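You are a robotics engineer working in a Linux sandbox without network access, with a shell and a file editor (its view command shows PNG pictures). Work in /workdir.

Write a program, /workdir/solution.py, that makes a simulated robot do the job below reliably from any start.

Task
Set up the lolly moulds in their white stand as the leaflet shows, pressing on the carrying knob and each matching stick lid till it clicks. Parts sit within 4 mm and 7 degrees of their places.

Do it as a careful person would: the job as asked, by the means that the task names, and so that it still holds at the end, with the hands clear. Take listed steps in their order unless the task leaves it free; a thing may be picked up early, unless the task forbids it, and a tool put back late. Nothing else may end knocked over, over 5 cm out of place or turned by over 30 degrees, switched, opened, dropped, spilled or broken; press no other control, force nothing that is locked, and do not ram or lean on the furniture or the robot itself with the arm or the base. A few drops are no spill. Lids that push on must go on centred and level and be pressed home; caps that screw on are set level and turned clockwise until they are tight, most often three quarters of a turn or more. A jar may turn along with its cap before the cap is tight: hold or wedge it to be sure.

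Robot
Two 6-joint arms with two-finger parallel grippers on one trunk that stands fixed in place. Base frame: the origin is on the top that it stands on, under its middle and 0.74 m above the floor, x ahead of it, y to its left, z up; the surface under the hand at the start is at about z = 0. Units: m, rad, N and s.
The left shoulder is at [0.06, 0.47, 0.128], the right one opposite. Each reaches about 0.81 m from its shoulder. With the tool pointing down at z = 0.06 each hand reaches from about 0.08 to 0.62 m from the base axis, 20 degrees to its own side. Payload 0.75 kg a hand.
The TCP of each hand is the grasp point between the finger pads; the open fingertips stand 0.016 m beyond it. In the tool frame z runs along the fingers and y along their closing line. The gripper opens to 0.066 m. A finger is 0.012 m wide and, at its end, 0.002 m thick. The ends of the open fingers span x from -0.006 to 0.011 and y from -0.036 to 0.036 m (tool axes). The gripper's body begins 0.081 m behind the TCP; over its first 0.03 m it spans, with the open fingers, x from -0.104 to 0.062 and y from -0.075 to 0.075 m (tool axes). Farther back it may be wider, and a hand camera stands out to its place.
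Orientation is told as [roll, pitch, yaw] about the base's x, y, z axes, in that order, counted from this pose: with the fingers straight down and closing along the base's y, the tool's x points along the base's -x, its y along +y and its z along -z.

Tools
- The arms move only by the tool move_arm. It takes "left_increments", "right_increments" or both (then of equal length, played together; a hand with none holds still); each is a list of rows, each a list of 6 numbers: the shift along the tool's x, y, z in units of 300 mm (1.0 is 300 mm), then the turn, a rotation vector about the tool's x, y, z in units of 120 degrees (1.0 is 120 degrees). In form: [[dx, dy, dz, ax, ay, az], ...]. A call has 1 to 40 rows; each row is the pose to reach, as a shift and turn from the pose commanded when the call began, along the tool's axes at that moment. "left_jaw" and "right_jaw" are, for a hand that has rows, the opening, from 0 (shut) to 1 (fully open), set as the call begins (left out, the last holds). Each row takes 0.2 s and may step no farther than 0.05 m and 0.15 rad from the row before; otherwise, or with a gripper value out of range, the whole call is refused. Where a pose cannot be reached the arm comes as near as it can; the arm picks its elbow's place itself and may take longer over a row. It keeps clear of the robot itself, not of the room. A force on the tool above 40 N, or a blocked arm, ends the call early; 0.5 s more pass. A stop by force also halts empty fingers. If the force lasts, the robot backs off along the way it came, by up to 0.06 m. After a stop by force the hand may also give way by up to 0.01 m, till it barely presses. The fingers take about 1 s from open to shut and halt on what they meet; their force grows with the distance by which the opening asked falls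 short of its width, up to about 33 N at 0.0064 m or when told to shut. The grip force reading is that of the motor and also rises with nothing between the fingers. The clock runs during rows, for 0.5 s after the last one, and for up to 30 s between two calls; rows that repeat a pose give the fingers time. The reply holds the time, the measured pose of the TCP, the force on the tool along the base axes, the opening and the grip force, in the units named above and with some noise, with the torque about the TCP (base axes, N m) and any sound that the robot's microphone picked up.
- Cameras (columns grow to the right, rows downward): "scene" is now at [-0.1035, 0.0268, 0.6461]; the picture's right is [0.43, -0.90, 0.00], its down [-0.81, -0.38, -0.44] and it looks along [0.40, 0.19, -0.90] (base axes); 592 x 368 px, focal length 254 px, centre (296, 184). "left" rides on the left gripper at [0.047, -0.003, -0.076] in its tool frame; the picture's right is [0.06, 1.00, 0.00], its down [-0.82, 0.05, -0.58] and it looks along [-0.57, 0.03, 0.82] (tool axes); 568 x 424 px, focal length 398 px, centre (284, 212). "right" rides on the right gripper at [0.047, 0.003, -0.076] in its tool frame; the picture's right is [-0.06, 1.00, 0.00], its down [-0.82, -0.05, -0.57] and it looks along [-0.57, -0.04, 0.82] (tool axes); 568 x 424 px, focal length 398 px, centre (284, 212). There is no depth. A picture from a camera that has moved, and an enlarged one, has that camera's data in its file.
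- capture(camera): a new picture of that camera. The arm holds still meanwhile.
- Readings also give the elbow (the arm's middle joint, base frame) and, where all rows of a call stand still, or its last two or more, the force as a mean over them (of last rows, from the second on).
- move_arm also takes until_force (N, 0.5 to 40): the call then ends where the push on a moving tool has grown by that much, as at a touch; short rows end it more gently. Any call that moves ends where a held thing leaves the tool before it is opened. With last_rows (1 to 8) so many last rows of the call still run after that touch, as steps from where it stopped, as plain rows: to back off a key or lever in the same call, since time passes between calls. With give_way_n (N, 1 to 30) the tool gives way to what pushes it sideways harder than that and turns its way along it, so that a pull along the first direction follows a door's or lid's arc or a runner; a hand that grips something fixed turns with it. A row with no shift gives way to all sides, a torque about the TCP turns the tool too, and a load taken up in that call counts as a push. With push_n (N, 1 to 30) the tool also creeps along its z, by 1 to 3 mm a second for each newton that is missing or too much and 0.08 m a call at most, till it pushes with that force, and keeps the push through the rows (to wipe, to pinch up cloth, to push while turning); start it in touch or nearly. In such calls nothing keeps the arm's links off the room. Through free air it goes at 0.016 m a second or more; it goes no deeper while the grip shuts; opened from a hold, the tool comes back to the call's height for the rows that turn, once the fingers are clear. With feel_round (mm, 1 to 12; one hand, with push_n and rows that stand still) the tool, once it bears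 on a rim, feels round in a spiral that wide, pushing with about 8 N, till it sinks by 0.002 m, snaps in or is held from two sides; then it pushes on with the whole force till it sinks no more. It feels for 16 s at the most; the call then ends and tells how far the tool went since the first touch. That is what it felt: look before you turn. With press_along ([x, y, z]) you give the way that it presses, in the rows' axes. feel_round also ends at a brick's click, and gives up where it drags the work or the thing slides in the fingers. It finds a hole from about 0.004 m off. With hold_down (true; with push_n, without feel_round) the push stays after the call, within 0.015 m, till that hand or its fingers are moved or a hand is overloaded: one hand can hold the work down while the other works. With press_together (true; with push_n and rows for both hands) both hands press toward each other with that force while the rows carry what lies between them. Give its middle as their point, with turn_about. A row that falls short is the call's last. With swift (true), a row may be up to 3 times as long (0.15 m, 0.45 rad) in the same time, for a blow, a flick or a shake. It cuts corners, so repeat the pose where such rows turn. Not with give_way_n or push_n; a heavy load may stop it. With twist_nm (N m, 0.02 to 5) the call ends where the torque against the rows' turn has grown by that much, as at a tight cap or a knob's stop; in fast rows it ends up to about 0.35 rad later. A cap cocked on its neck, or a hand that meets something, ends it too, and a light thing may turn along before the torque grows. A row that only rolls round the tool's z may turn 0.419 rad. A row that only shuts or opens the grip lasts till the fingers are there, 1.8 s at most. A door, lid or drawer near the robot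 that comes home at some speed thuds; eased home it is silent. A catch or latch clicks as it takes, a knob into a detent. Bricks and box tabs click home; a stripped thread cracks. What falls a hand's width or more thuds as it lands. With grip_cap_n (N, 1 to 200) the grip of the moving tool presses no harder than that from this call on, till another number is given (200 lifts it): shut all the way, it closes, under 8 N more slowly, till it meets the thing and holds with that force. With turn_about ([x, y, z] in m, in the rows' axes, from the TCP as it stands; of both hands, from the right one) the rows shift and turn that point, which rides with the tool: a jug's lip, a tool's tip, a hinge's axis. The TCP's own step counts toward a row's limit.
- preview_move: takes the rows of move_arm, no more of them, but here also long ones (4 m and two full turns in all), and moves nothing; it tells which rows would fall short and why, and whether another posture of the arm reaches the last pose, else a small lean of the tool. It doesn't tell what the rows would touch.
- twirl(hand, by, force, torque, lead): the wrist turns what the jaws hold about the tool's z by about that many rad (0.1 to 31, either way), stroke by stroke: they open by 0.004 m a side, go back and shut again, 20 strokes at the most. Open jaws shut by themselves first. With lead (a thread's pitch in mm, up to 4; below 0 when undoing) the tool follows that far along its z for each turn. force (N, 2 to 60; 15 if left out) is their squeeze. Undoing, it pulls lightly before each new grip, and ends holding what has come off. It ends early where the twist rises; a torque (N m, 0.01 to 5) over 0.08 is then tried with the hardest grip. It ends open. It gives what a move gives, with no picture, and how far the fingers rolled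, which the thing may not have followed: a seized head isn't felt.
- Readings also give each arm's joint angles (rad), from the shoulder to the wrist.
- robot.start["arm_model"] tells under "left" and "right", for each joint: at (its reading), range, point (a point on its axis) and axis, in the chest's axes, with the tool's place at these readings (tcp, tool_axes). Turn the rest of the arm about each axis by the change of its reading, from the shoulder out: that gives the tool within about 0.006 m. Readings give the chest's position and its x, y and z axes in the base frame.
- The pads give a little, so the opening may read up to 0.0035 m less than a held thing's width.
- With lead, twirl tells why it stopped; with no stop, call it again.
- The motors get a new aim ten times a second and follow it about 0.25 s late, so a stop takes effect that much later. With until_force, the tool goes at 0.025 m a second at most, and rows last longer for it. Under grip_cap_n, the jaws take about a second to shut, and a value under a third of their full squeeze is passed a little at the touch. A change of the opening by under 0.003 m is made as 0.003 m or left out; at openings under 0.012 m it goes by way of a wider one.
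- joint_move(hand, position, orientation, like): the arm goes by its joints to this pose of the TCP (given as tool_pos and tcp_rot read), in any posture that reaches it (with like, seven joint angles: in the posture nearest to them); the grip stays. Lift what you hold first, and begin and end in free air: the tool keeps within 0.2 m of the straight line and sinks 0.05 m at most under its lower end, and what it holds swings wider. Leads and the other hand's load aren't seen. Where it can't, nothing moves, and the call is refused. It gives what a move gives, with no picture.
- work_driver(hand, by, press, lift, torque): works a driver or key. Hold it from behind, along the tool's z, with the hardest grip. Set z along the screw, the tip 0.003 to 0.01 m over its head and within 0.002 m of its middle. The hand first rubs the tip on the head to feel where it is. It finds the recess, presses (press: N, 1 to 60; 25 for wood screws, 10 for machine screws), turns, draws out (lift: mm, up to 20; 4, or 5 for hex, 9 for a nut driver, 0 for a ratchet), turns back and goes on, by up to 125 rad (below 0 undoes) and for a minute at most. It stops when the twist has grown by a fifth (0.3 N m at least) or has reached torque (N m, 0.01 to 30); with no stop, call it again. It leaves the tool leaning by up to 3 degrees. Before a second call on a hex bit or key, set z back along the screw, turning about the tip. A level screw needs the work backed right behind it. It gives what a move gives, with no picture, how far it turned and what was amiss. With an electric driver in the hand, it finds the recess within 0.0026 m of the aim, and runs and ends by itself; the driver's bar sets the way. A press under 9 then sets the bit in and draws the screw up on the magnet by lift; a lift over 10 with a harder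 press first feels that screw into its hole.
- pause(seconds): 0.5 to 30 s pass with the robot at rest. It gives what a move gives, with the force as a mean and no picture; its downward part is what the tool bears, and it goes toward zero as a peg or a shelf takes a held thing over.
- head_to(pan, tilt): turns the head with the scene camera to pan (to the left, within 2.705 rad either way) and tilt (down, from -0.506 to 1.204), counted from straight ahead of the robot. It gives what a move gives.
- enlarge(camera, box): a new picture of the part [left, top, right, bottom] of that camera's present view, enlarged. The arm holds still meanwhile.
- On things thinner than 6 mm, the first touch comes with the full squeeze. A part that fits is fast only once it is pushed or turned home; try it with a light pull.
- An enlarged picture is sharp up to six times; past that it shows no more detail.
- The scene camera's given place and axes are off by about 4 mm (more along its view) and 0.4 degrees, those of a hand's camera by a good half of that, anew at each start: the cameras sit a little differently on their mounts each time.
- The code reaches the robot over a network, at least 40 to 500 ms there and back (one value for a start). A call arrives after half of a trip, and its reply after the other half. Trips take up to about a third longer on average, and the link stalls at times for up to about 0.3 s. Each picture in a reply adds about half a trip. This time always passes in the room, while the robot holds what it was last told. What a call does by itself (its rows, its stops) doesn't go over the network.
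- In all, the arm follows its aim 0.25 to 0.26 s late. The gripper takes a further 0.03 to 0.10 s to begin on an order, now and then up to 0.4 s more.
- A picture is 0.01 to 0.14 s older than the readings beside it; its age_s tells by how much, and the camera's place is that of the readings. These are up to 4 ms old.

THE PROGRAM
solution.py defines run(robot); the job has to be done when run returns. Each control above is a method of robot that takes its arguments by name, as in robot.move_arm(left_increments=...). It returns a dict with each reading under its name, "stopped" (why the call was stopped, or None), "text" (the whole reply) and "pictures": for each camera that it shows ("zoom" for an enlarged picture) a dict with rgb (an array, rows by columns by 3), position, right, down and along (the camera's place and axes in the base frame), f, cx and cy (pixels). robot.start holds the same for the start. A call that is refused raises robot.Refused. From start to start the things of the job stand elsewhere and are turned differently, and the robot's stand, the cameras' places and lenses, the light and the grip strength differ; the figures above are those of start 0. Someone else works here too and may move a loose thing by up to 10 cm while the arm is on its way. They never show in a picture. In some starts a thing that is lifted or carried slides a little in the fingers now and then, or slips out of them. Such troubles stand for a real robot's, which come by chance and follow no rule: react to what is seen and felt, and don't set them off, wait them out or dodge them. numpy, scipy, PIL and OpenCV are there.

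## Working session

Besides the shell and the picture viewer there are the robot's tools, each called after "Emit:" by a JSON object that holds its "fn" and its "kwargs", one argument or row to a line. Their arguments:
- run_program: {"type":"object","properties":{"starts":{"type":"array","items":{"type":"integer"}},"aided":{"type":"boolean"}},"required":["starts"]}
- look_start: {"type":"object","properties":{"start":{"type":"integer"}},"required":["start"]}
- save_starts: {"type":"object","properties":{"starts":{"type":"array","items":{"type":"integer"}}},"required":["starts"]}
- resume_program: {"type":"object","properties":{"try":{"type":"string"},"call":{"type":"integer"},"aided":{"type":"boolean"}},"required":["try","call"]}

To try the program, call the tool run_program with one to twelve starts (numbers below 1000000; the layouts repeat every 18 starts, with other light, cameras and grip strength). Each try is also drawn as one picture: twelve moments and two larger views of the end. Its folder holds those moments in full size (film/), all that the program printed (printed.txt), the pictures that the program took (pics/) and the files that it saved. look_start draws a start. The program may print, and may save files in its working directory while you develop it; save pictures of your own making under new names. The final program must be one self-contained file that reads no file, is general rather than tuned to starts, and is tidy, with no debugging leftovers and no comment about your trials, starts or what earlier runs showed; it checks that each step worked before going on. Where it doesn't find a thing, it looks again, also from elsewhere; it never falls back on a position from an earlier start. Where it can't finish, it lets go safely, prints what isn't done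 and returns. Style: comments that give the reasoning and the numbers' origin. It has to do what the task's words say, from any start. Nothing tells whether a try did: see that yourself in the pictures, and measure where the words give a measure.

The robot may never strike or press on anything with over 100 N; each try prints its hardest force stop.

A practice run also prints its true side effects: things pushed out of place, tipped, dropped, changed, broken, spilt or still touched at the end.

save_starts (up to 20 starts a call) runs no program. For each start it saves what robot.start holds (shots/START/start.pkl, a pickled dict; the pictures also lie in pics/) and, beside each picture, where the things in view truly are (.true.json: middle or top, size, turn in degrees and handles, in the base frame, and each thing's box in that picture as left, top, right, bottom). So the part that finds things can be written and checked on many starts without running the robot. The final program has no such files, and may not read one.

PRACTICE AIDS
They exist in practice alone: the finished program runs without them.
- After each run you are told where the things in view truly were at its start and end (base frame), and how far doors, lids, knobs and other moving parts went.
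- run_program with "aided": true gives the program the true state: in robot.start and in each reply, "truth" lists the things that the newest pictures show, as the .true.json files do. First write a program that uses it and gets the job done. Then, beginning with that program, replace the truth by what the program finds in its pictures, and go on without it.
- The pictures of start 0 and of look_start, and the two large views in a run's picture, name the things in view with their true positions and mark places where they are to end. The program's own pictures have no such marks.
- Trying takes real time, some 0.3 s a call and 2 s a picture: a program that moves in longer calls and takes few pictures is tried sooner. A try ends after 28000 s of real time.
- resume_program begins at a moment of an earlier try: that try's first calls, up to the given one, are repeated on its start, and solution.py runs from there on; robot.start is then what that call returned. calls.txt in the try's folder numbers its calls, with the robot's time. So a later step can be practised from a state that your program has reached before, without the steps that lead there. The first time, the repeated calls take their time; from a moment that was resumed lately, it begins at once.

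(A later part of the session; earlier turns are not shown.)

```bash
cd /workdir; ls; wc -l src/*.py dev/*.py; cat src/p1_geom.py src/p2_shapes.py
```

```text
dev
pics
runs
shots
solution.py
src
start0
tmp
  183 src/p1_geom.py
  122 src/p2_shapes.py
  177 src/p3_view.py
   62 src/p4_kin.py
  366 src/p5_world.py
  198 src/p6_space.py
  271 src/p7_plan.py
   33 dev/armerr.py
   45 dev/armerr2.py
   27 dev/base0.py
   21 dev/cal.py
   28 dev/chroma.py
   28 dev/colstats.py
   36 dev/det.py
   17 dev/fing.py
   48 dev/fing2.py
   14 dev/handshape.py
   22 dev/holder.py
   16 dev/layouts.py
   28 dev/lib.py
   26 dev/plantest.py
   42 dev/shapefit.py
   84 dev/shapefit2.py
   14 dev/sheet.py
   16 dev/util.py
 1924 total
import collections
import functools
import heapq
import itertools

import cv2
import numpy as np
from scipy.spatial import ConvexHull
from scipy.spatial.transform import Rotation

MM = 0.001
DEG = np.pi / 180
X, Y, Z = np.eye(3)


# --------------------------------------------------------------------------------------
# Poses: 4 x 4 matrices that take a thing's own axes into the base frame
# --------------------------------------------------------------------------------------

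def pose(rotation=np.eye(3), place=(0, 0, 0)):
    T = np.eye(4)
    T[:3, :3], T[:3, 3] = rotation, place
    return T


def shift(x, y, z):
    return pose(place=(x, y, z))


def turn(axis, angle=1.0):
    return pose(cv2.Rodrigues(np.asarray(axis, float) * angle)[0])


def inv(T):
    return pose(T[:3, :3].T, -T[:3, :3].T @ T[:3, 3])


def carry(T, points):
    return np.asarray(points) @ T[:3, :3].T + T[:3, 3]


def unit(v):
    return v / np.maximum(np.linalg.norm(v, axis=-1, keepdims=True), 1e-12)


def rotvec(R):
    return Rotation.from_matrix(R[:3, :3]).as_rotvec()


def nudged(T, step):
    """T shifted by step[:3] and turned about its own origin by step[3:] (base axes)."""
    return pose(turn(step[3:])[:3, :3] @ T[:3, :3], T[:3, 3] + step[:3])


def between(A, B):
    """The step that nudges A into B."""
    return np.r_[B[:3, 3] - A[:3, 3], rotvec(B[:3, :3] @ A[:3, :3].T)]


def apart(A, B):
    """Distance and angle between two poses."""
    step = between(A, B)
    return np.linalg.norm(step[:3]), np.linalg.norm(step[3:])


def angle_between(a, b):
    return np.arccos(np.clip(np.dot(unit(a), unit(b)), -1, 1))


def yaw_of(T):
    return np.arctan2(T[1, 0], T[0, 0])


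# --------------------------------------------------------------------------------------
# Shapes: unions of convex solids, with points along their edges for the edge fitter
# --------------------------------------------------------------------------------------

def along_segment(a, b, spacing):
    count = max(1, int(round(np.linalg.norm(b - a) / spacing)))
    return a + np.outer((np.arange(count) + 0.5) / count, b - a)


class Shape:
    """solids: point clouds, each standing for its convex hull. rims: (outline, depth) of
    level rims, anticlockwise about +z, that show as lines inside the silhouette. A depth is
    the thickness of the plate round a hole: where its wall shows, the lower edge is the sharp one."""

    def __init__(self, solids, rims=(), spacing=2 * MM):
        self.corners = [np.asarray(points, float) for points in solids]
        self.spacing = spacing
        self.planes, edges = [], []
        for points in self.corners:
            hull = ConvexHull(points)
            self.planes.append(np.unique(hull.equations.round(7), axis=0))
            for i, j in ((i, j) for i, row in enumerate(hull.neighbors) for j in row if i < j):
                n1, n2 = hull.equations[i, :3], hull.equations[j, :3]
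                if n1 @ n2 < 0.99995:
                    a, b = points[np.intersect1d(hull.simplices[i], hull.simplices[j])]
                    if np.linalg.norm(b - a) > 0.3 * spacing:
                        edges += [(p, unit(b - a), n1, n2) for p in along_segment(a, b, spacing)]
        self.edges = np.array(edges).reshape(-1, 4, 3)
        lines = [(p, unit(b - a), np.cross(Z, unit(b - a)), depth * Z)
                 for rim, depth in rims for a, b in zip(rim, np.roll(rim, -1, 0))
                 if np.linalg.norm(b - a) > 0.3 * spacing for p in along_segment(a, b, spacing)]
        self.lines = np.array(lines).reshape(-1, 4, 3)
        everything = np.vstack(self.corners)
        self.middle = (everything.min(0) + everything.max(0)) / 2
        self.half = (everything.max(0) - everything.min(0)) / 2
        self.radius = np.linalg.norm(everything - self.middle, axis=1).max()

    def blocks(self, eye, points, reach=1.0, grow=0.0):
        """Which of the rays from the eye to the points (times reach) pass through the shape?"""
        hit = np.zeros(len(points), bool)
        rays = points - eye
        for planes in self.planes:
            start = planes[:, :3] @ eye + planes[:, 3] - grow
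            slope = rays @ planes[:, :3].T
            cut = -start / np.where(np.abs(slope) < 1e-12, 1e-12, slope)
            enter = np.where(slope < 0, cut, 0).max(1)
            leave = np.where(slope >= 0, cut, reach).min(1)
            hit |= enter < np.minimum(leave, reach)
        return hit

    def distance(self, points):
        """Distance of points from the shape (a lower bound near corners; negative inside)."""
        return np.min([(points @ p[:, :3].T + p[:, 3]).max(-1) for p in self.planes], axis=0)

    def clearance(self, T, points, limit):
        """The least distance of points (base frame) from the shape at T, up to a limit."""
        points = (points - T[:3, 3]) @ T[:3, :3]
        points = points[(np.abs(points - self.middle) < self.half + limit).all(1)]
        return min(self.distance(points).min(), limit) if len(points) else limit

    def outline(self, eye):
        """Points, tangents and outward directions of what an eye sees of the shape's edges,
        and which of them lie on the silhouette."""
        point, tangent, n1, n2 = self.edges.transpose(1, 0, 2)
        view = eye - point
        keep = ((n1 * view).sum(1) > 0) != ((n2 * view).sum(1) > 0)
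        point, tangent, view = point[keep], tangent[keep], view[keep]
        out = unit(np.cross(tangent, view))
        out *= np.sign((out * (n1 + n2)[keep]).sum(1))[:, None]
        # A point is on the silhouette if a ray just beside it misses the whole shape.
        keep = ~self.blocks(eye, point + 0.7 * MM * out, reach=10.0)
        point, tangent, out = point[keep], tangent[keep], out[keep]
        on_silhouette = np.ones(len(point), bool)
        if len(self.lines):
            p, t, wall, depth = self.lines.transpose(1, 0, 2)
            o = unit(np.cross(t, eye - p))
            keep = ((unit(eye - p)[:, 2] > 0.15) & ~self.blocks(eye, p + 0.3 * MM * Z)
                    & self.blocks(eye, p + 0.7 * MM * o, reach=10.0)
                    & self.blocks(eye, p - 0.7 * MM * o, reach=10.0))
            p = p - depth * (((eye - p) * wall).sum(1) > 0)[:, None]
            point, tangent = np.vstack([point, p[keep]]), np.vstack([tangent, t[keep]])
            out = np.vstack([out, o[keep]])
            on_silhouette = np.r_[on_silhouette, np.zeros(keep.sum(), bool)]
        return point, tangent, out, on_silhouette


def oblong(width, length, radius, z, facets=3, middle=(0, 0)):
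    """A rectangle with rounded corners at height z, anticlockwise."""
    points = []
    for quarter, (sx, sy) in enumerate(((1, 1), (-1, 1), (-1, -1), (1, -1))):
        for k in range(facets + 1 if radius else 1):
            a = (quarter + k / facets) * np.pi / 2
            points.append((middle[0] + sx * (width / 2 - radius) + radius * np.cos(a),
                           middle[1] + sy * (length / 2 - radius) + radius * np.sin(a), z))
    return np.array(points)


def ring(radius, z, facets=24):
    a = np.arange(facets) * 2 * np.pi / facets
    return np.c_[radius * np.cos(a), radius * np.sin(a), np.full(facets, z)]


def box(xs, ys, zs):
    return np.array(list(itertools.product(xs, ys, zs)), float)


def blade(thickness, profile):
    """A flat piece, thin along x; profile lists (half width, z)."""
    return np.array([(sx * thickness / 2, sy * w, z) for w, z in profile
                     for sx in (-1, 1) for sy in (-1, 1)])


# --------------------------------------------------------------------------------------
# The parts of the set, in mm, measured by fitting these models to enlarged pictures
# --------------------------------------------------------------------------------------

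def slab(width, length, radius, z0, z1):
    return np.vstack([oblong(width, length, radius, z0), oblong(width, length, radius, z1)])


def in_mm(solids, rims=(), spacing=1.5):
    return Shape([s * MM for s in solids], [(r * MM, d * MM) for r, d in rims], spacing * MM)


# The stand: origin under its middle, x along the rows. Its floor's edge is too dark to
# show, so the model has only the floor's upper face.
FLOOR_Z, DECK_Z, STUD_Z = 6 * MM, 50 * MM, 63 * MM
SLOTS = [(50 * column, 43 * row) for row in (1, -1) for column in (-1, 0, 1)]
STAND = in_mm([slab(168, 156, 11, 44.5, 50), slab(168, 156, 11, 5.3, 6.2),
               np.vstack([ring(6, 50, 16), ring(6, 62, 16), ring(5, 63, 16)]),
               box((-79, -75), (-70, 70), (6, 45)), box((75, 79), (-70, 70), (6, 45))],
              [(oblong(24.7, 48.5, 0, 50, middle=slot), 5.5) for slot in SLOTS]
              + [(oblong(168, 156, 11, 50), 0)], spacing=2.5)

# A mould: origin in the middle of its bottom, thin along x. It tapers, so its bottom
# enters a slot with 1.5 to 2 mm to spare all round.
MOULD_H = 85 * MM
MOULD = in_mm([np.vstack([oblong(24, 48, 5, 85), oblong(20.5, 45.3, 6, 0)])],
              [(oblong(24, 48, 5, 85), 0), (oblong(20, 44, 4, 85), 0)])

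# A lid: origin in the middle of its plate's underside, z towards the handle, thin along x.
# The solids are plate, plug, stick and handle; the plug has 2 mm to spare in a mould.
LID = in_mm([slab(30, 54, 8, 0, 3.5), slab(16.3, 40, 3, -7, 0),
             blade(3.3, [(5.3, 0), (5.3, -52.5), (2, -58.2)]),
             blade(11.4, [(8, 3.5), (10.8, 35.8), (8.9, 42.7), (4.3, 45.6), (0, 45.8)])])

# The knob: origin in the middle of its foot, which has the hole for the stud.
KNOB_PROFILE = [(13.3, 0), (13.3, 4.8), (10, 15), (8, 78.8), (14, 86), (14, 98), (9.2, 103)]
KNOB = in_mm([np.vstack([ring(*a), ring(*b)]) for a, b in zip(KNOB_PROFILE, KNOB_PROFILE[1:])])

# The wooden drying holder: top, floor and end walls. Lids stand in it or poke into its open sides.
HOLDER = in_mm([slab(72, 276, 4, 62, 70), slab(72, 276, 4, 0, 8),
                box((-33, 33), (-138, -130), (8, 62)), box((-33, 33), (130, 138), (8, 62))],
               [(oblong(72, 276, 4, 70), 0)], spacing=4)

# A leaflet: an A3 sheet that leans back on a steeper prop. Its section, x away from the reader:
LEAFLET_SECTION = np.array([(-96.5, 0), (38.5, 265), (96.5, 0)])
LEAFLET = in_mm([np.vstack([box((x - 0.5, x + 0.5), (-210, 210), [z]) for x, z in LEAFLET_SECTION[k:k + 2]])
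                 for k in (0, 1)], spacing=8)


def skin(corners, spacing):
    """Points all over the hull of the corners."""
    points = []
    for a, b, c in corners[ConvexHull(corners).simplices]:
        n = int(max(np.linalg.norm(b - a), np.linalg.norm(c - a)) / spacing * 1.5) + 1
        points += [a + (b - a) * i / n + (c - a) * j / n for i in range(n + 1) for j in range(n + 1 - i)]
    points = np.vstack([corners, points])
    return points[np.unique(np.round(points / spacing), axis=0, return_index=True)[1]]


def lying(shape, tilted, foot=0.0):
    """The shape's pose when it is tilted so, with its middle over the origin."""
    x, y, _ = carry(tilted, shape.middle)
    return shift(-x, -y, foot - carry(tilted, np.vstack(shape.corners))[:, 2].min()) @ tilted


def resting(shape, tilted, period, foot=0.0):
    """One way to rest, at every 10 degrees of yaw up to the shape's symmetry."""
    return [turn(Z, yaw * DEG) @ lying(shape, tilted, foot) for yaw in range(0, period, 10)]


class Kind:
    """rests: the poses to look for; rare_rests: those after a fall. slack: how far (m, rad) a
    true rest may differ in height and tilt; things that lie may lean on a neighbour."""

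    def __init__(self, name, shape, slack=None, rests=(), rare_rests=()):
        self.name, self.shape, self.slack = name, shape, slack
        self.rests, self.rare_rests = list(rests), list(rare_rests)
        self.skin = np.vstack([skin(corners, shape.radius / 14) for corners in shape.corners])


LEVEL = np.eye(4)
stand_kind = Kind("stand", STAND, (0.1 * MM, 0.1 * DEG), resting(STAND, LEVEL, 180, foot=5.3 * MM))
holder_kind = Kind("holder", HOLDER, (0.3 * MM, 0.3 * DEG), resting(HOLDER, LEVEL, 180))
knob_kind = Kind("knob", KNOB, (1.0 * MM, 1.5 * DEG), resting(KNOB, turn(Y, 90 * DEG), 360),
                 [lying(KNOB, LEVEL)])
mould_kind = Kind("mould", MOULD, (0.3 * MM, 0.5 * DEG), resting(MOULD, LEVEL, 180),
                  resting(MOULD, turn(Y, 91 * DEG), 360) + resting(MOULD, turn(X, 91 * DEG), 360))
# A lid lies on its plate and handle with the stick in the air, or stands in the drying holder.
lid_kind = Kind("lid", LID, (2.0 * MM, 6 * DEG),
                resting(LID, turn(Y, 102 * DEG), 360) + resting(LID, LEVEL, 180, foot=12 * MM))


# --------------------------------------------------------------------------------------
# The hand, in mm along the tool's axes, from the robot's data and from pictures of it
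# --------------------------------------------------------------------------------------

FULL_GAP, FINGERTIP = 66 * MM, 16 * MM
FINGERS = {s: in_mm([np.vstack([box((-2.1, 7.9), (0, 1.7 * s), [16.1]),
                                box((-24, 20), (6 * s, 28.5 * s), [-45])])], spacing=1.0)
           for s in (1, -1)}
JAWS = {s: [FINGERS[s].corners[0], box((-26, 24), (3 * s, 34 * s), (-81, -45)) * MM] for s in (1, -1)}
HAND_BODY = [corners * MM for corners in (
    box((-22, 22), (-75, 75), (-125, -81)),     # the rail of the jaws
    box((-35, 35), (-25, 25), (-235, -81)),     # motor and wrist
    box((-104, -25), (-23, 23), (-150, -85)),   # the bracket on the far side from the camera
    box((36, 62), (-12, 12), (-97, -72)))]      # the camera


JAW_SKIN = {s: np.vstack([skin(JAWS[s][0], 4 * MM), skin(JAWS[s][1], 7 * MM)]) for s in (1, -1)}
BODY_SKIN = np.vstack([skin(corners, 9 * MM) for corners in HAND_BODY])


@functools.cache
def hand_points(gap):
    return np.vstack([JAW_SKIN[s] + s * gap / 2 * Y for s in (1, -1)] + [BODY_SKIN])


@functools.cache
def hand_shape(gap):
    return Shape([corners + s * gap / 2 * Y for s in (1, -1) for corners in JAWS[s]] + HAND_BODY, spacing=1.0)
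```

```bash
cd /workdir; cat src/p3_view.py src/p4_kin.py
```

```text
# --------------------------------------------------------------------------------------
# Pictures: colour classes, and fitting a shape's edges to them
# --------------------------------------------------------------------------------------

def ramp(x, zero, one):
    return np.clip((x - zero) / (one - zero), 0, 1)


def sample(image, uv):
    """The image at picture points (pixel k has its middle at k + 0.5)."""
    uv = (np.asarray(uv) - 0.5).astype(np.float32)
    flat = uv.reshape(-1, uv.shape[-2], 2)
    got = cv2.remap(image, flat[..., 0], flat[..., 1], cv2.INTER_LINEAR,
                    borderMode=cv2.BORDER_REPLICATE)
    return got.reshape(uv.shape[:-1] + image.shape[2:])


def camera_pose(picture):
    axes = np.c_[picture["right"], picture["down"], picture["along"]]
    return pose(Rotation.from_matrix(axes).as_matrix(), picture["position"])


class View:
    """A picture with its camera. tone is the table mat's (red, blue, brightness) as this
    camera last saw it: the mat serves as the grey card against colour casts."""

    def __init__(self, picture, tone=(-0.10, -0.24, 80.0)):
        self.T = camera_pose(picture)
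        self.f, self.centre = picture["f"], np.array([picture["cx"], picture["cy"]])
        self.rgb = cv2.GaussianBlur(picture["rgb"].astype(np.float32), (0, 0), 0.7)
        self.size = np.array(self.rgb.shape[1::-1])
        logs = np.log(self.rgb + 6)  # the 6 keeps grain in the dark from looking like colour
        red, blue, green = logs[..., 0] - logs[..., 1], logs[..., 2] - logs[..., 1], self.rgb[..., 1]
        mat = ((np.abs(red + 0.14) < 0.14) & (np.abs(blue + 0.24) < 0.2) & (red + blue < -0.22)
               & (green > 50) & (green < 135))
        if mat.mean() > 0.12:
            tone = tuple(float(np.median(channel[mat])) for channel in (red, blue, green))
        self.tone = tone
        # Log colour ratios against white; the mat lies at (-0.16, -0.12) from it.
        self.red, self.blue = red - tone[0] - 0.16, blue - tone[1] - 0.12
        self.light = self.rgb.max(2) / tone[2]
        self.maps = {}

    @property
    def eye(self):
        return self.T[:3, 3]

    def colour(self, name):
        """How surely each pixel has this colour, from 0 to 1. The limits lie in the gaps
        between the clusters that the things form in the plane of the two ratios."""
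        if name not in self.maps:
            r, b, v = self.red, self.blue, self.light
            yellow_side = 0.14 - 0.12 * b - r
            rule = {
                "pink": lambda: ramp(r, 0.10, 0.22) * ramp(b, -0.10, -0.02) * ramp(v, 0.35, 0.5),
                "teal": lambda: ramp(r, -0.25, -0.38) * ramp(b, -0.40, -0.28),
                "yellow": lambda: ramp(b, -0.38, -0.58) * ramp(yellow_side, -0.03, 0.03),
                "wood": lambda: ramp(r, 0.06, 0.14) * ramp(b, -0.08, -0.16)
                * np.maximum(ramp(yellow_side, 0.03, -0.03), ramp(b, -0.45, -0.3)),
                "white": lambda: ramp(np.abs(r), 0.17, 0.11) * ramp(np.abs(b), 0.24, 0.14)
                * ramp(v, 1.15, 1.6),
                "mat": lambda: ramp(np.abs(r + 0.16), 0.13, 0.08) * ramp(np.abs(b + 0.16), 0.24, 0.16)
                * ramp(v, 1.9, 1.6),
                "black": lambda: ramp(v, 0.85, 0.6) * ramp(r, -0.13, -0.07) * ramp(r, 0.35, 0.22)
                * ramp(b, -0.45, -0.3),
            }[name]
            self.maps[name] = rule().astype(np.float32)
        return self.maps[name]

    def depth(self, points):
        return (np.asarray(points) - self.eye) @ self.T[:3, 2]

    def project(self, points):
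        local = (np.asarray(points) - self.eye) @ self.T[:3, :3]
        return self.centre + self.f * local[..., :2] / np.maximum(local[..., 2:], 1e-4)

    def shows(self, points, margin=0):
        uv = self.project(points)
        return (self.depth(points) > 0.015) & (uv > margin).all(-1) & (uv < self.size - margin).all(-1)

    def on_level(self, uv, z):
        """Where the rays of picture points meet the level z."""
        uv = np.asarray(uv, float)
        rays = np.concatenate([(uv - self.centre) / self.f, np.ones(uv.shape[:-1] + (1,))], -1)
        rays = rays @ self.T[:3, :3].T
        return self.eye + rays * ((z - self.eye[2]) / np.minimum(rays[..., 2:], -1e-3))

    def silhouette(self, shape, T, corner=(0, 0), size=None, scale=1.0):
        size = self.size if size is None else size
        mask = np.zeros((int(size[1]), int(size[0])), np.uint8)
        for points in shape.corners:
            points = carry(T, points)
            points = points[self.depth(points) > 0.01]
            if len(points) > 2:
                uv = np.clip((self.project(points) - corner) * scale - 0.5, -2e4, 2e4)
                cv2.fillConvexPoly(mask, cv2.convexHull((uv * 16).astype(np.int32)), 1, shift=4)
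        return mask


def find_edges(view, shape, T, colour, reach, covers):
    """Looks to both sides of the shape's expected edges, up to reach (m), for the picture's.
    Gives the shape's points, the picture normals, the found places, their weights, and which
    of them lie on the silhouette."""
    point, tangent, out, on_silhouette = shape.outline(carry(inv(T), view.eye))
    world = carry(T, point)
    keep = view.shows(world, 3)
    for cover in covers:
        if keep.any():
            local = inv(cover.pose())
            keep[keep] = ~cover.shape.blocks(carry(local, view.eye), carry(local, world[keep]), grow=1 * MM)
    if keep.sum() < 4:
        return None
    point, world, on_silhouette = point[keep], world[keep], on_silhouette[keep]
    uv = view.project(world)
    way = unit(view.project(world + 1e-4 * tangent[keep] @ T[:3, :3].T) - uv)
    normal = way[:, ::-1] * (1, -1)
    normal *= np.sign(((view.project(world + 1e-4 * out[keep] @ T[:3, :3].T) - uv) * normal).sum(1))[:, None]

    span = np.clip(reach * view.f / np.median(view.depth(world)), 2.0, 45.0)
    steps = np.arange(-int(span) - 3, int(span) + 4)
    line = uv[:, None] + steps[None, :, None] * normal[:, None]
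    rgb = sum(sample(view.rgb, line + k * way[:, None]) for k in (-1, 0, 1)) / 3
    change = np.linalg.norm(rgb[:, 4:-2] - rgb[:, 2:-4], axis=2)
    own = sample(view.colour(colour), line)
    inside, outside = np.maximum(own[:, :-6], own[:, 1:-5]), np.minimum(own[:, 6:], own[:, 5:-1])
    # A silhouette has the thing's colour inside and, as a rule, another outside.
    likely = np.where(on_silhouette[:, None], (0.03 + inside) * (1.15 - outside),
                      np.maximum(own[:, :-6], own[:, 6:]))
    peak = np.zeros(change.shape, bool)
    peak[:, 1:-1] = (change[:, 1:-1] >= change[:, :-2]) & (change[:, 1:-1] > change[:, 2:])
    clear = ramp(change, 3, 22) * likely * peak
    offsets = steps[3:-3]
    best = (clear * change ** 0.3 * np.exp(-0.5 * (offsets / (0.7 * span)) ** 2)).argmax(1)
    rows, best = np.arange(len(best)), np.clip(best, 1, len(offsets) - 2)
    before, top, after = (change[rows, best + k] for k in (-1, 0, 1))
    fine = np.clip(0.5 * (before - after) / np.minimum(before - 2 * top + after, -1e-6), -0.5, 0.5)
    places = uv + (offsets[best] + fine)[:, None] * normal
    return point, normal, places, np.minimum(clear[rows, best], 1), on_silhouette


class Fit:
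    """T: the pose. seen: the length of edge that was matched. share: that as a part of the
    length which should show. info: what the pictures tell about the pose."""

    def __init__(self, T, seen=0.0, share=0.0, info=np.zeros((6, 6))):
        self.T, self.seen, self.share, self.info = T, seen, share, info


def fit(view, shape, T, colour, prior, covers=(), about=None):
    """The pose near T whose edges best match the view. prior is the information held
    beforehand, about the pose 'about' (T if left out); covers are the things in the way."""
    about, swell = T if about is None else about, 0.0
    for reach in (6 * MM, 3.5 * MM, 2 * MM, 1 * MM):
        edges = find_edges(view, shape, T, colour, reach, covers)
        if edges is None:
            return Fit(T)
        point, normal, place, clarity, on_silhouette = edges
        for tolerance in reach * np.array([1.0, 0.6, 0.4]):
            world = carry(T, point)
            uv, pixel = view.project(world), view.depth(world) / view.f
            misfit = (((uv - place) * normal).sum(1) + swell * on_silhouette) * pixel
            limit = np.maximum(tolerance, 1.2 * pixel)
            # Neighbouring points err alike, so each counts as good to 0.7 mm or a pixel only.
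            weight = clarity / (1 + (misfit / limit) ** 2) ** 2 / np.maximum(0.7 * MM, pixel) ** 2
            push = np.c_[normal, -((uv - view.centre) * normal).sum(1) / view.f] @ view.T[:3, :3].T
            # Blur makes a silhouette swell or shrink by half a pixel: the seventh unknown.
            slope = np.c_[push, np.cross(world - T[:3, 3], push), on_silhouette * pixel]
            info, pull = slope.T @ (slope * weight[:, None]), -slope.T @ (misfit * weight)
            info[6, 6] += 1 / 0.5 ** 2
            pull -= np.r_[prior @ between(about, T), swell / 0.5 ** 2]
            step = np.linalg.solve(info + np.pad(prior, (0, 1)), pull)
            T, swell = nudged(T, step[:6]), swell + step[6]
    matched = (np.abs(misfit) < 1.5 * limit) & (clarity > 0.1)
    info = info[:6, :6] - np.outer(info[:6, 6], info[6, :6]) / info[6, 6]
    return Fit(T, matched.sum() * shape.spacing, matched.mean(), info)


# --------------------------------------------------------------------------------------
# Arm kinematics. Lengths and ranges are those of robot.start["arm_model"]; the six angles
# are waist, shoulder, elbow, forearm roll, wrist pitch, tool roll, all right-handed.
# --------------------------------------------------------------------------------------

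SHOULDER = {"left": np.array([0.06, 0.47, 0.128]), "right": np.array([0.06, -0.47, 0.128])}
READING_SIGN = {"left": np.array([-1, 1, 1, -1, 1, -1]), "right": np.ones(6)}
UPPER_ARM, FOREARM, WRIST_TO_TCP = np.array([0.06, 0, 0.30]), 0.30, 0.20
LOWEST = np.array([-3.054, -1.815, 0.035, -3.054, -1.832, -3.054])
HIGHEST = np.array([3.054, 1.221, 3.106, 3.054, 2.199, 3.054])
TOOL_DOWN = np.diag([-1.0, 1.0, -1.0])


def about_y(a):
    c, s = np.cos(a), np.sin(a)
    return np.array([[c, 0, s], [0, 1, 0], [-s, 0, c]])


def about_z(a):
    c, s = np.cos(a), np.sin(a)
    return np.array([[c, -s, 0], [s, c, 0], [0, 0, 1]])


def chain(side, q):
    """The tool's pose, and a point and the direction of each joint's axis."""
    waist = about_z(q[0])
    elbow = SHOULDER[side] + waist @ about_y(q[1]) @ UPPER_ARM
    forearm = waist @ about_y(q[1] + q[2])
    wrist = elbow + FOREARM * forearm[:, 2]
    hand = forearm @ about_z(q[3]) @ about_y(q[4])
    tool = pose(hand @ about_z(q[5]), wrist + WRIST_TO_TCP * hand[:, 2])
    return (tool, np.array([SHOULDER[side], SHOULDER[side], elbow, wrist, wrist, wrist]),
            np.array([Z, waist[:, 1], waist[:, 1], forearm[:, 2], hand[:, 1], hand[:, 2]]))


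def jacobian(side, q):
    tool, points, axes = chain(side, q)
    return np.vstack([np.cross(axes, tool[:3, 3] - points).T, axes.T])


def solve_arm(side, T):
    """The angles for a tool pose, facing it with the elbow up and the wrist bent downwards
    (the one posture that this program uses), or None if it is too far or too near."""
    wrist = T[:3, 3] - WRIST_TO_TCP * T[:3, 2] - SHOULDER[side]
    upper, span = np.hypot(UPPER_ARM[0], UPPER_ARM[2]), np.sqrt(wrist @ wrist)
    cosine = (span ** 2 - upper ** 2 - FOREARM ** 2) / (2 * upper * FOREARM)
    if abs(cosine) >= 1:
        return None
    bend, offset = np.arccos(cosine), np.arctan2(UPPER_ARM[0], UPPER_ARM[2])
    waist = np.arctan2(wrist[1], wrist[0])
    shoulder = (np.arctan2(np.hypot(wrist[0], wrist[1]), wrist[2]) - offset
                - np.arctan2(FOREARM * np.sin(bend), upper + FOREARM * cosine))
    R = (about_z(waist) @ about_y(shoulder + bend + offset)).T @ T[:3, :3]
    return np.array([waist, shoulder, bend + offset, np.arctan2(R[1, 2], R[0, 2]),
                     np.arccos(np.clip(R[2, 2], -1, 1)), np.arctan2(R[2, 1], -R[2, 0])])


def read_pose(reply, side):
    turned = Rotation.from_euler("xyz", reply[side + "_tcp_rot"]).as_matrix()
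    return pose(turned @ TOOL_DOWN, reply[side + "_tool_pos"])
```

```bash
cd /workdir; cat src/p5_world.py
```

```text
# --------------------------------------------------------------------------------------
# Searching a picture for a part by its silhouette
# --------------------------------------------------------------------------------------

PITCH = 2 * MM  # the size of a pixel, at the part, in which silhouettes are compared


def covered(view, things, corner=(0, 0), size=None, scale=1.0):
    size = view.size if size is None else size
    mask = np.zeros((int(size[1]), int(size[0])), np.uint8)
    for thing in things:
        mask |= view.silhouette(thing.shape, thing.pose(), corner, size, scale)
    return mask


def grown(mask, pixels):
    return cv2.dilate(mask, np.ones((2 * pixels + 1,) * 2, np.uint8))


def surroundings(mask):
    """The band from 2 to 12 mm outside a silhouette."""
    return grown(mask, 6) - grown(mask, 1)


Support = collections.namedtuple("Support", "shown own mat around")


class Patch:
    """The picture round a point, at PITCH, as a map of where a colour speaks for a part (+1)
    and where the bare mat speaks against it (-1). What is covered or unseen says nothing."""

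    def __init__(self, view, colour, point, radius, covers):
        self.view, self.point = view, point
        self.scale = view.depth(point) / view.f / PITCH
        self.half = int(radius / PITCH)
        self.uv = view.project(point)
        self.corner = self.uv - self.half / self.scale
        self.size = (2 * self.half, 2 * self.half)
        grid = self.corner + (np.dstack(np.meshgrid(*[np.arange(2 * self.half)] * 2)) + 0.5) / self.scale
        own, mat = (sample(view.colour(name), grid) for name in (colour, "mat"))
        alike, unlike = (covered(view, [thing for thing in covers if (thing.colour == colour) == same],
                                 self.corner, self.size, self.scale) > 0 for same in (True, False))
        self.open = ((grid > 0) & (grid < view.size)).all(2) & ~alike & ~(unlike & (own < 0.5))
        self.own, self.mat = own * self.open, mat * self.open
        self.vote = 1.3 * self.own - 0.7 * self.mat - 0.3 * self.open.astype(np.float32)

    def support(self, shape, T):
        """The parts of the silhouette that show at all, that have the colour, and that are mat,
        and the part of its surroundings that has the colour too."""
        mask = self.view.silhouette(shape, T, self.corner, self.size, self.scale)
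        return Support(*(layer[where].sum() / max(where.sum(), 1) for layer, where in (
            (self.open, mask > 0), (self.own, mask > 0), (self.mat, mask > 0), (self.own, surroundings(mask) > 0))))

    def slide(self, shape, T):
        """The best place, on its level, for the shape turned as in T: score and pose."""
        mask = self.view.silhouette(shape, T, self.corner, self.size, self.scale)
        if not mask.any():
            return 0.0, T
        rim = surroundings(mask)
        x, y, w, h = cv2.boundingRect(rim | mask)
        inner, rim = (layer[y:y + h, x:x + w] / np.float32(max(layer.sum(), 1)) for layer in (mask, rim))
        # Where the colour runs on past the outline, the silhouette is only part of something.
        score = cv2.matchTemplate(self.vote, inner, cv2.TM_CCORR) - cv2.matchTemplate(self.own, rim, cv2.TM_CCORR)
        _, best, _, at = cv2.minMaxLoc(score)
        moved = self.view.on_level(self.uv + (np.array(at) - (x, y)) / self.scale, self.point[2])
        return best, shift(*(moved - self.point)) @ T


def candidates(view, shape, rests, colour, covers):
    """Rest poses whose silhouettes suit the picture, as (score, pose), best first. Silhouettes
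    change with the line of sight, so they are drawn anew for each cell that shows the colour."""
    cell = 0.06
    free = view.colour(colour) * (1 - grown(covered(view, [t for t in covers if t.colour == colour]), 2))
    rows, columns = np.nonzero(cv2.erode(free, np.ones((2, 2), np.uint8)) > 0.5)
    points = view.on_level(np.c_[columns, rows] + 0.5, 0.03)
    points = points[on_table(points)]
    cells, which = np.unique(np.round(points[:, :2] / cell), axis=0, return_inverse=True)
    found = []
    for k in range(len(cells)):
        inside = points[which.ravel() == k]
        if len(inside) * (view.depth(inside[0]) / view.f) ** 2 < (14 * MM) ** 2:
            continue
        patch = Patch(view, colour, inside.mean(0), shape.radius + 0.045, covers)
        if patch.mat.mean() < 0.1 or patch.own.sum() < 0.2 * (shape.radius / PITCH) ** 2:
            continue  # a wall or a leaflet, or too little of the colour
        trials = []
        for rest in rests:
            patch.point = view.on_level(patch.uv, carry(rest, shape.middle)[2])
            trials.append(patch.slide(shape, shift(*patch.point[:2], 0) @ rest))
        trials.sort(key=lambda trial: -trial[0])
        found += [(score, T) for score, T in trials[:8] if score > 0.25]
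    distinct = []
    for score, T in sorted(found, key=lambda trial: -trial[0]):
        if all(d > 0.012 or a > 25 * DEG for d, a in (apart(T, other) for _, other in distinct)):
            distinct.append((score, T))
    return distinct


# --------------------------------------------------------------------------------------
# The world: one Kalman filter over the joints' offsets, the cameras' mounts and the parts
# --------------------------------------------------------------------------------------

UNKNOWNS = 6 * 24  # two arms, three cameras, four fingers, the holder and fourteen parts


def lever(arm):
    """Takes a shift and turn at one point to those at a point that lies 'arm' from it."""
    return np.block([[np.eye(3), np.cross(arm, np.eye(3))], [np.zeros((3, 3)), np.eye(3)]])


def variance(place, angle, axes=np.eye(3)):
    """The covariance for these standard deviations (m, rad) along the given axes."""
    both = np.kron(np.eye(2), axes)
    return both @ np.diag(np.r_[np.broadcast_to(place, 3), np.broadcast_to(angle, 3)] ** 2) @ both.T


class Body:
    """Anything whose pose T, in the axes of its carrier, the filter estimates."""

    def __init__(self, world, T=LEVEL, carrier=None):
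        self.rows = slice(6 * len(world.bodies), 6 * len(world.bodies) + 6)
        self.T, self.carrier = T, carrier
        world.bodies.append(self)

    def pose(self):
        return self.T if self.carrier is None else self.carrier.pose() @ self.T

    def slope(self, point):
        """How each unknown shifts and turns the body, taken at a point that rides on it."""
        J, axes = np.zeros((6, UNKNOWNS)), np.eye(3)
        if self.carrier is not None:
            J, axes = self.carrier.slope(point), self.carrier.pose()[:3, :3]
        J[:, self.rows] = lever(point - self.pose()[:3, 3]) @ np.kron(np.eye(2), axes)
        return J

    def correct(self, step):
        self.T = nudged(self.T, step)


class Tool(Body):
    """The true tool: the joints stand where they read, plus offsets that stay all but constant."""

    def __init__(self, world, side):
        super().__init__(world)
        self.side, self.read, self.offset = side, np.zeros(6), np.zeros(6)

    def pose(self):
        return chain(self.side, self.read + self.offset)[0]

    def slope(self, point):
        J = np.zeros((6, UNKNOWNS))
        J[:, self.rows] = lever(point - self.pose()[:3, 3]) @ jacobian(self.side, self.read + self.offset)
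        return J

    def correct(self, step):
        self.offset = self.offset + step


class Thing(Body):
    """A part of the set, or a finger. T is None while its place isn't known."""

    def __init__(self, world, kind, colour, T=None, carrier=None):
        super().__init__(world, T, carrier)
        self.kind, self.shape, self.colour = kind, kind.shape, colour

    def __str__(self):
        return f"{self.colour} {self.kind.name}"

    def middle(self):
        return carry(self.pose(), self.shape.middle)

    def correct(self, step):
        if self.T is not None:
            super().correct(step)

    def play(self):
        """How far it may have been shifted unnoticed, in its carrier's axes."""
        if self.kind.name == "finger":
            return np.zeros((6, 6))
        if self.carrier is not None:
            return variance(3 * MM, 6 * DEG)
        rise, tilt = self.kind.slack
        return variance((5 * MM, 5 * MM, rise), (tilt, tilt, 6 * DEG))


def on_table(points):
    """The part of the top that the arms reach."""
    return (points[..., 0] > -0.06) & (points[..., 0] < 0.72) & (np.abs(points[..., 1]) < 0.68)


class World:
    def __init__(self, start):
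        self.bodies, self.P = [], np.zeros((UNKNOWNS, UNKNOWNS))
        self.relief = Relief()
        self.tools, self.cameras, self.fingers, self.mounts = {}, {"scene": Body(self)}, {}, {}
        for side in SHOULDER:
            tool = self.tools[side] = Tool(self, side)
            self.mounts[side] = inv(read_pose(start, side)) @ camera_pose(start["pictures"][side])
            self.cameras[side] = Body(self, self.mounts[side], tool)
            self.fingers[side] = {s: Thing(self, Kind("finger", FINGERS[s]), "black", LEVEL, tool)
                                  for s in (1, -1)}
        self.stand, self.knob = Thing(self, stand_kind, "white"), Thing(self, knob_kind, "white")
        self.holder = Thing(self, holder_kind, "wood")
        self.things = [self.stand, self.holder, self.knob] + [
            Thing(self, kind, colour) for kind in (mould_kind, lid_kind)
            for colour in ("teal", "yellow", "pink") for _ in range(2)]

    def doubt_all(self):
        """The errors that the robot's data give for its joints and cameras."""
        self.P[:] = 0
        for name, camera in self.cameras.items():
            size = 1.0 if name == "scene" else 0.6
            self.loosen(camera, size ** 2 * variance((4 * MM, 4 * MM, 6 * MM), 0.4 * DEG, camera.T[:3, :3]))
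        for tool in self.tools.values():
            self.loosen(tool, np.diag(np.array([1, 1.5, 1.5, 2.5, 2.5, 3]) * DEG) ** 2)
        for thing in self.known():
            self.loosen(thing, thing.play() + variance((0.05, 0.05, 0), 0))

    def loosen(self, body, covariance):
        self.P[body.rows, body.rows] += covariance

    def drift(self, side):
        """The offsets differ by about 0.05 degrees from posture to posture."""
        self.loosen(self.tools[side], np.eye(6) * (0.05 * DEG) ** 2)

    def put(self, thing, T, carrier=None, covariance=None):
        """Starts a thing's estimate afresh at T (base frame; None if it is lost)."""
        thing.T, thing.carrier = T if carrier is None else inv(carrier.pose()) @ T, carrier
        self.P[thing.rows] = self.P[:, thing.rows] = 0
        self.loosen(thing, thing.play() if covariance is None else covariance)

    def known(self):
        return [thing for thing in self.things if thing.T is not None]

    def enter(self, view):
        """Puts the arm of a hand's camera where it stood for this view, and the view where it truly was."""
        if view.name in self.tools:
            self.tools[view.name].read = view.read
            self.set_gap(view.name, view.gap)
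        view.T = self.cameras[view.name].pose()

    def set_gap(self, side, gap):
        for s, finger in self.fingers[side].items():
            finger.T = shift(0, s * gap / 2, 0)

    def covers(self, view, thing=None, point=None):
        """What may hide the thing at the point (or anything) in this view."""
        others = self.known() + [finger for side in self.fingers for finger in self.fingers[side].values()
                                 if view.live or side == view.name]
        if thing is None:
            return others
        way, reach = unit(point - view.eye), thing.shape.radius + 0.01
        return [other for other in others if other is not thing
                and np.linalg.norm(np.cross(other.middle() - view.eye, way)) < other.shape.radius + reach]

    def support(self, view, thing, T):
        """As Patch.support, for the thing at T."""
        middle = carry(T, thing.shape.middle)
        if view.depth(middle) < 0.03:
            return Support(0, 0, 0, 0)
        covers = [other for other in self.covers(view, thing, middle)
                  if other.colour != thing.colour or view.depth(other.middle()) < view.depth(middle) + 0.02]
        return Patch(view, thing.colour, middle, 1.4 * thing.shape.radius, covers).support(thing.shape, T)

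    def sight(self, view, thing):
        """Measures a known thing in a view and corrects everything by it. Gives the fit, or
        None if too little of the thing was found there."""
        T, middle = thing.pose(), thing.middle()
        if not view.shows(middle, -60):
            return None
        H = thing.slope(T[:3, 3]) - self.cameras[view.name].slope(T[:3, 3])
        # Even a perfect fit errs by a third of a pixel, and by what the shape leaves out. In
        # the thing's apparent size, that is an error of depth.
        sideways, ray = 0.15 * MM + 0.3 * view.depth(middle) / view.f, middle - view.eye
        floor = variance(sideways, sideways / thing.shape.radius)
        floor[:3, :3] += np.outer(ray, ray) * (2 * sideways / thing.shape.radius) ** 2
        tight = H @ self.P @ H.T + floor
        loose = tight + H[:, thing.rows] @ thing.play() @ H[:, thing.rows].T
        covers = self.covers(view, thing, middle)
        start, across = T, view.T[:3, :2]
        doubt = np.sqrt(np.trace(across.T @ tight[:3, :3] @ across))
        if doubt > 5 * MM and thing.carrier is None and view.name in self.tools:
            patch = Patch(view, thing.colour, middle, thing.shape.radius + 0.015 + 2.5 * doubt, covers)
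            start = patch.slide(thing.shape, T)[1]
        found = fit(view, thing.shape, start, thing.colour, np.linalg.inv(loose), covers, about=T)
        shown, own, mat, _ = self.support(view, thing, found.T)
        if found.seen < 0.04 or found.share < 0.45 or mat > 0.2 * shown or own < 0.4 * shown:
            return None

        # The fit was free to follow a thing that had shifted. If it agrees with the filter
        # (chi-square with six degrees of freedom), the thing is taken to have stayed.
        evidence = (np.linalg.inv(loose) + found.info) @ between(T, found.T)
        after = {stayed: np.linalg.inv(np.linalg.inv(S) + found.info)
                 for stayed, S in ((True, tight), (False, loose))}
        stayed = bool(evidence @ (after[False] - after[True]) @ evidence < 30)
        if not stayed:
            self.loosen(thing, thing.play())
        before = tight if stayed else loose
        gain = self.P @ H.T @ np.linalg.inv(before)
        step = gain @ after[stayed] @ evidence
        self.P -= gain @ (before - after[stayed]) @ gain.T
        for body in self.bodies:
            body.correct(step[body.rows])
        view.T = self.cameras[view.name].pose()
        found.stayed = stayed
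        return found

    def observe(self, view, things):
        """Sights the things, those first that show best, and gives the fits by thing."""
        self.enter(view)
        order = sorted(things, key=lambda thing: np.linalg.norm(
            view.project(thing.middle()) - view.size * (0.5, 0.3)) / thing.shape.radius)
        fits = {thing: self.sight(view, thing) for thing in order}
        return {thing: found for thing, found in fits.items() if found}

    def refutes(self, view, thing):
        """Does the view show the bare mat where the thing should be?"""
        shown, own, mat, _ = self.support(view, thing, thing.pose())
        return mat > 0.12 and mat > 0.35 * shown and mat > own

    def search(self, view, others=(), rare=False):
        """Looks in a view for the things whose places aren't known. The other views must
        not refute a find; that rules out the pictures of parts on the leaflet."""
        self.enter(view)
        for (kind, colour), alike in itertools.groupby(self.things, lambda t: (t.kind, t.colour)):
            lost = [thing for thing in alike if thing.T is None]
            if not lost:
                continue
            finds, covers = [], self.covers(view)
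            prior = np.linalg.inv(lost[0].play())
            rests = kind.rests + (kind.rare_rests if rare else [])
            for _, T in candidates(view, kind.shape, rests, colour, covers)[:10]:
                found = fit(view, kind.shape, T, colour, prior, covers)
                shown, own, mat, around = self.support(view, lost[0], found.T)
                if (found.share > 0.55 and shown > 0.45 and own > 0.6 * shown and mat < 0.12 * shown
                        and around < (0.18 if kind is knob_kind else 0.4)):
                    finds.append(found)
            for found in sorted(finds, key=lambda f: -f.share * f.seen):
                if lost and self.plausible(lost[0], found.T, view, others):
                    self.put(lost.pop(0), found.T)

    def plausible(self, thing, T, view, others):
        inner = carry(T, np.array([corners.mean(0) for corners in thing.shape.corners]))
        if any(other.shape.distance(carry(inv(other.pose()), inner)).min() < 1 * MM
               for other in self.known() if other is not self.holder):
            return False
        against = False
        for other in others:
            self.enter(other)
            shown, own, mat, _ = self.support(other, thing, T)
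            against |= mat > 0.15 and mat > 0.4 * shown
        self.enter(view)
        return not against

    def calibrate(self, views):
        """The filter is linearised where it stands, at first some degrees off, so the survey
        is gone through twice."""
        for _ in range(2):
            self.doubt_all()
            for view in views:
                if view.name in self.tools:
                    self.drift(view.name)
                    self.observe(view, self.fingers[view.name].values())
                self.observe(view, self.known())
```

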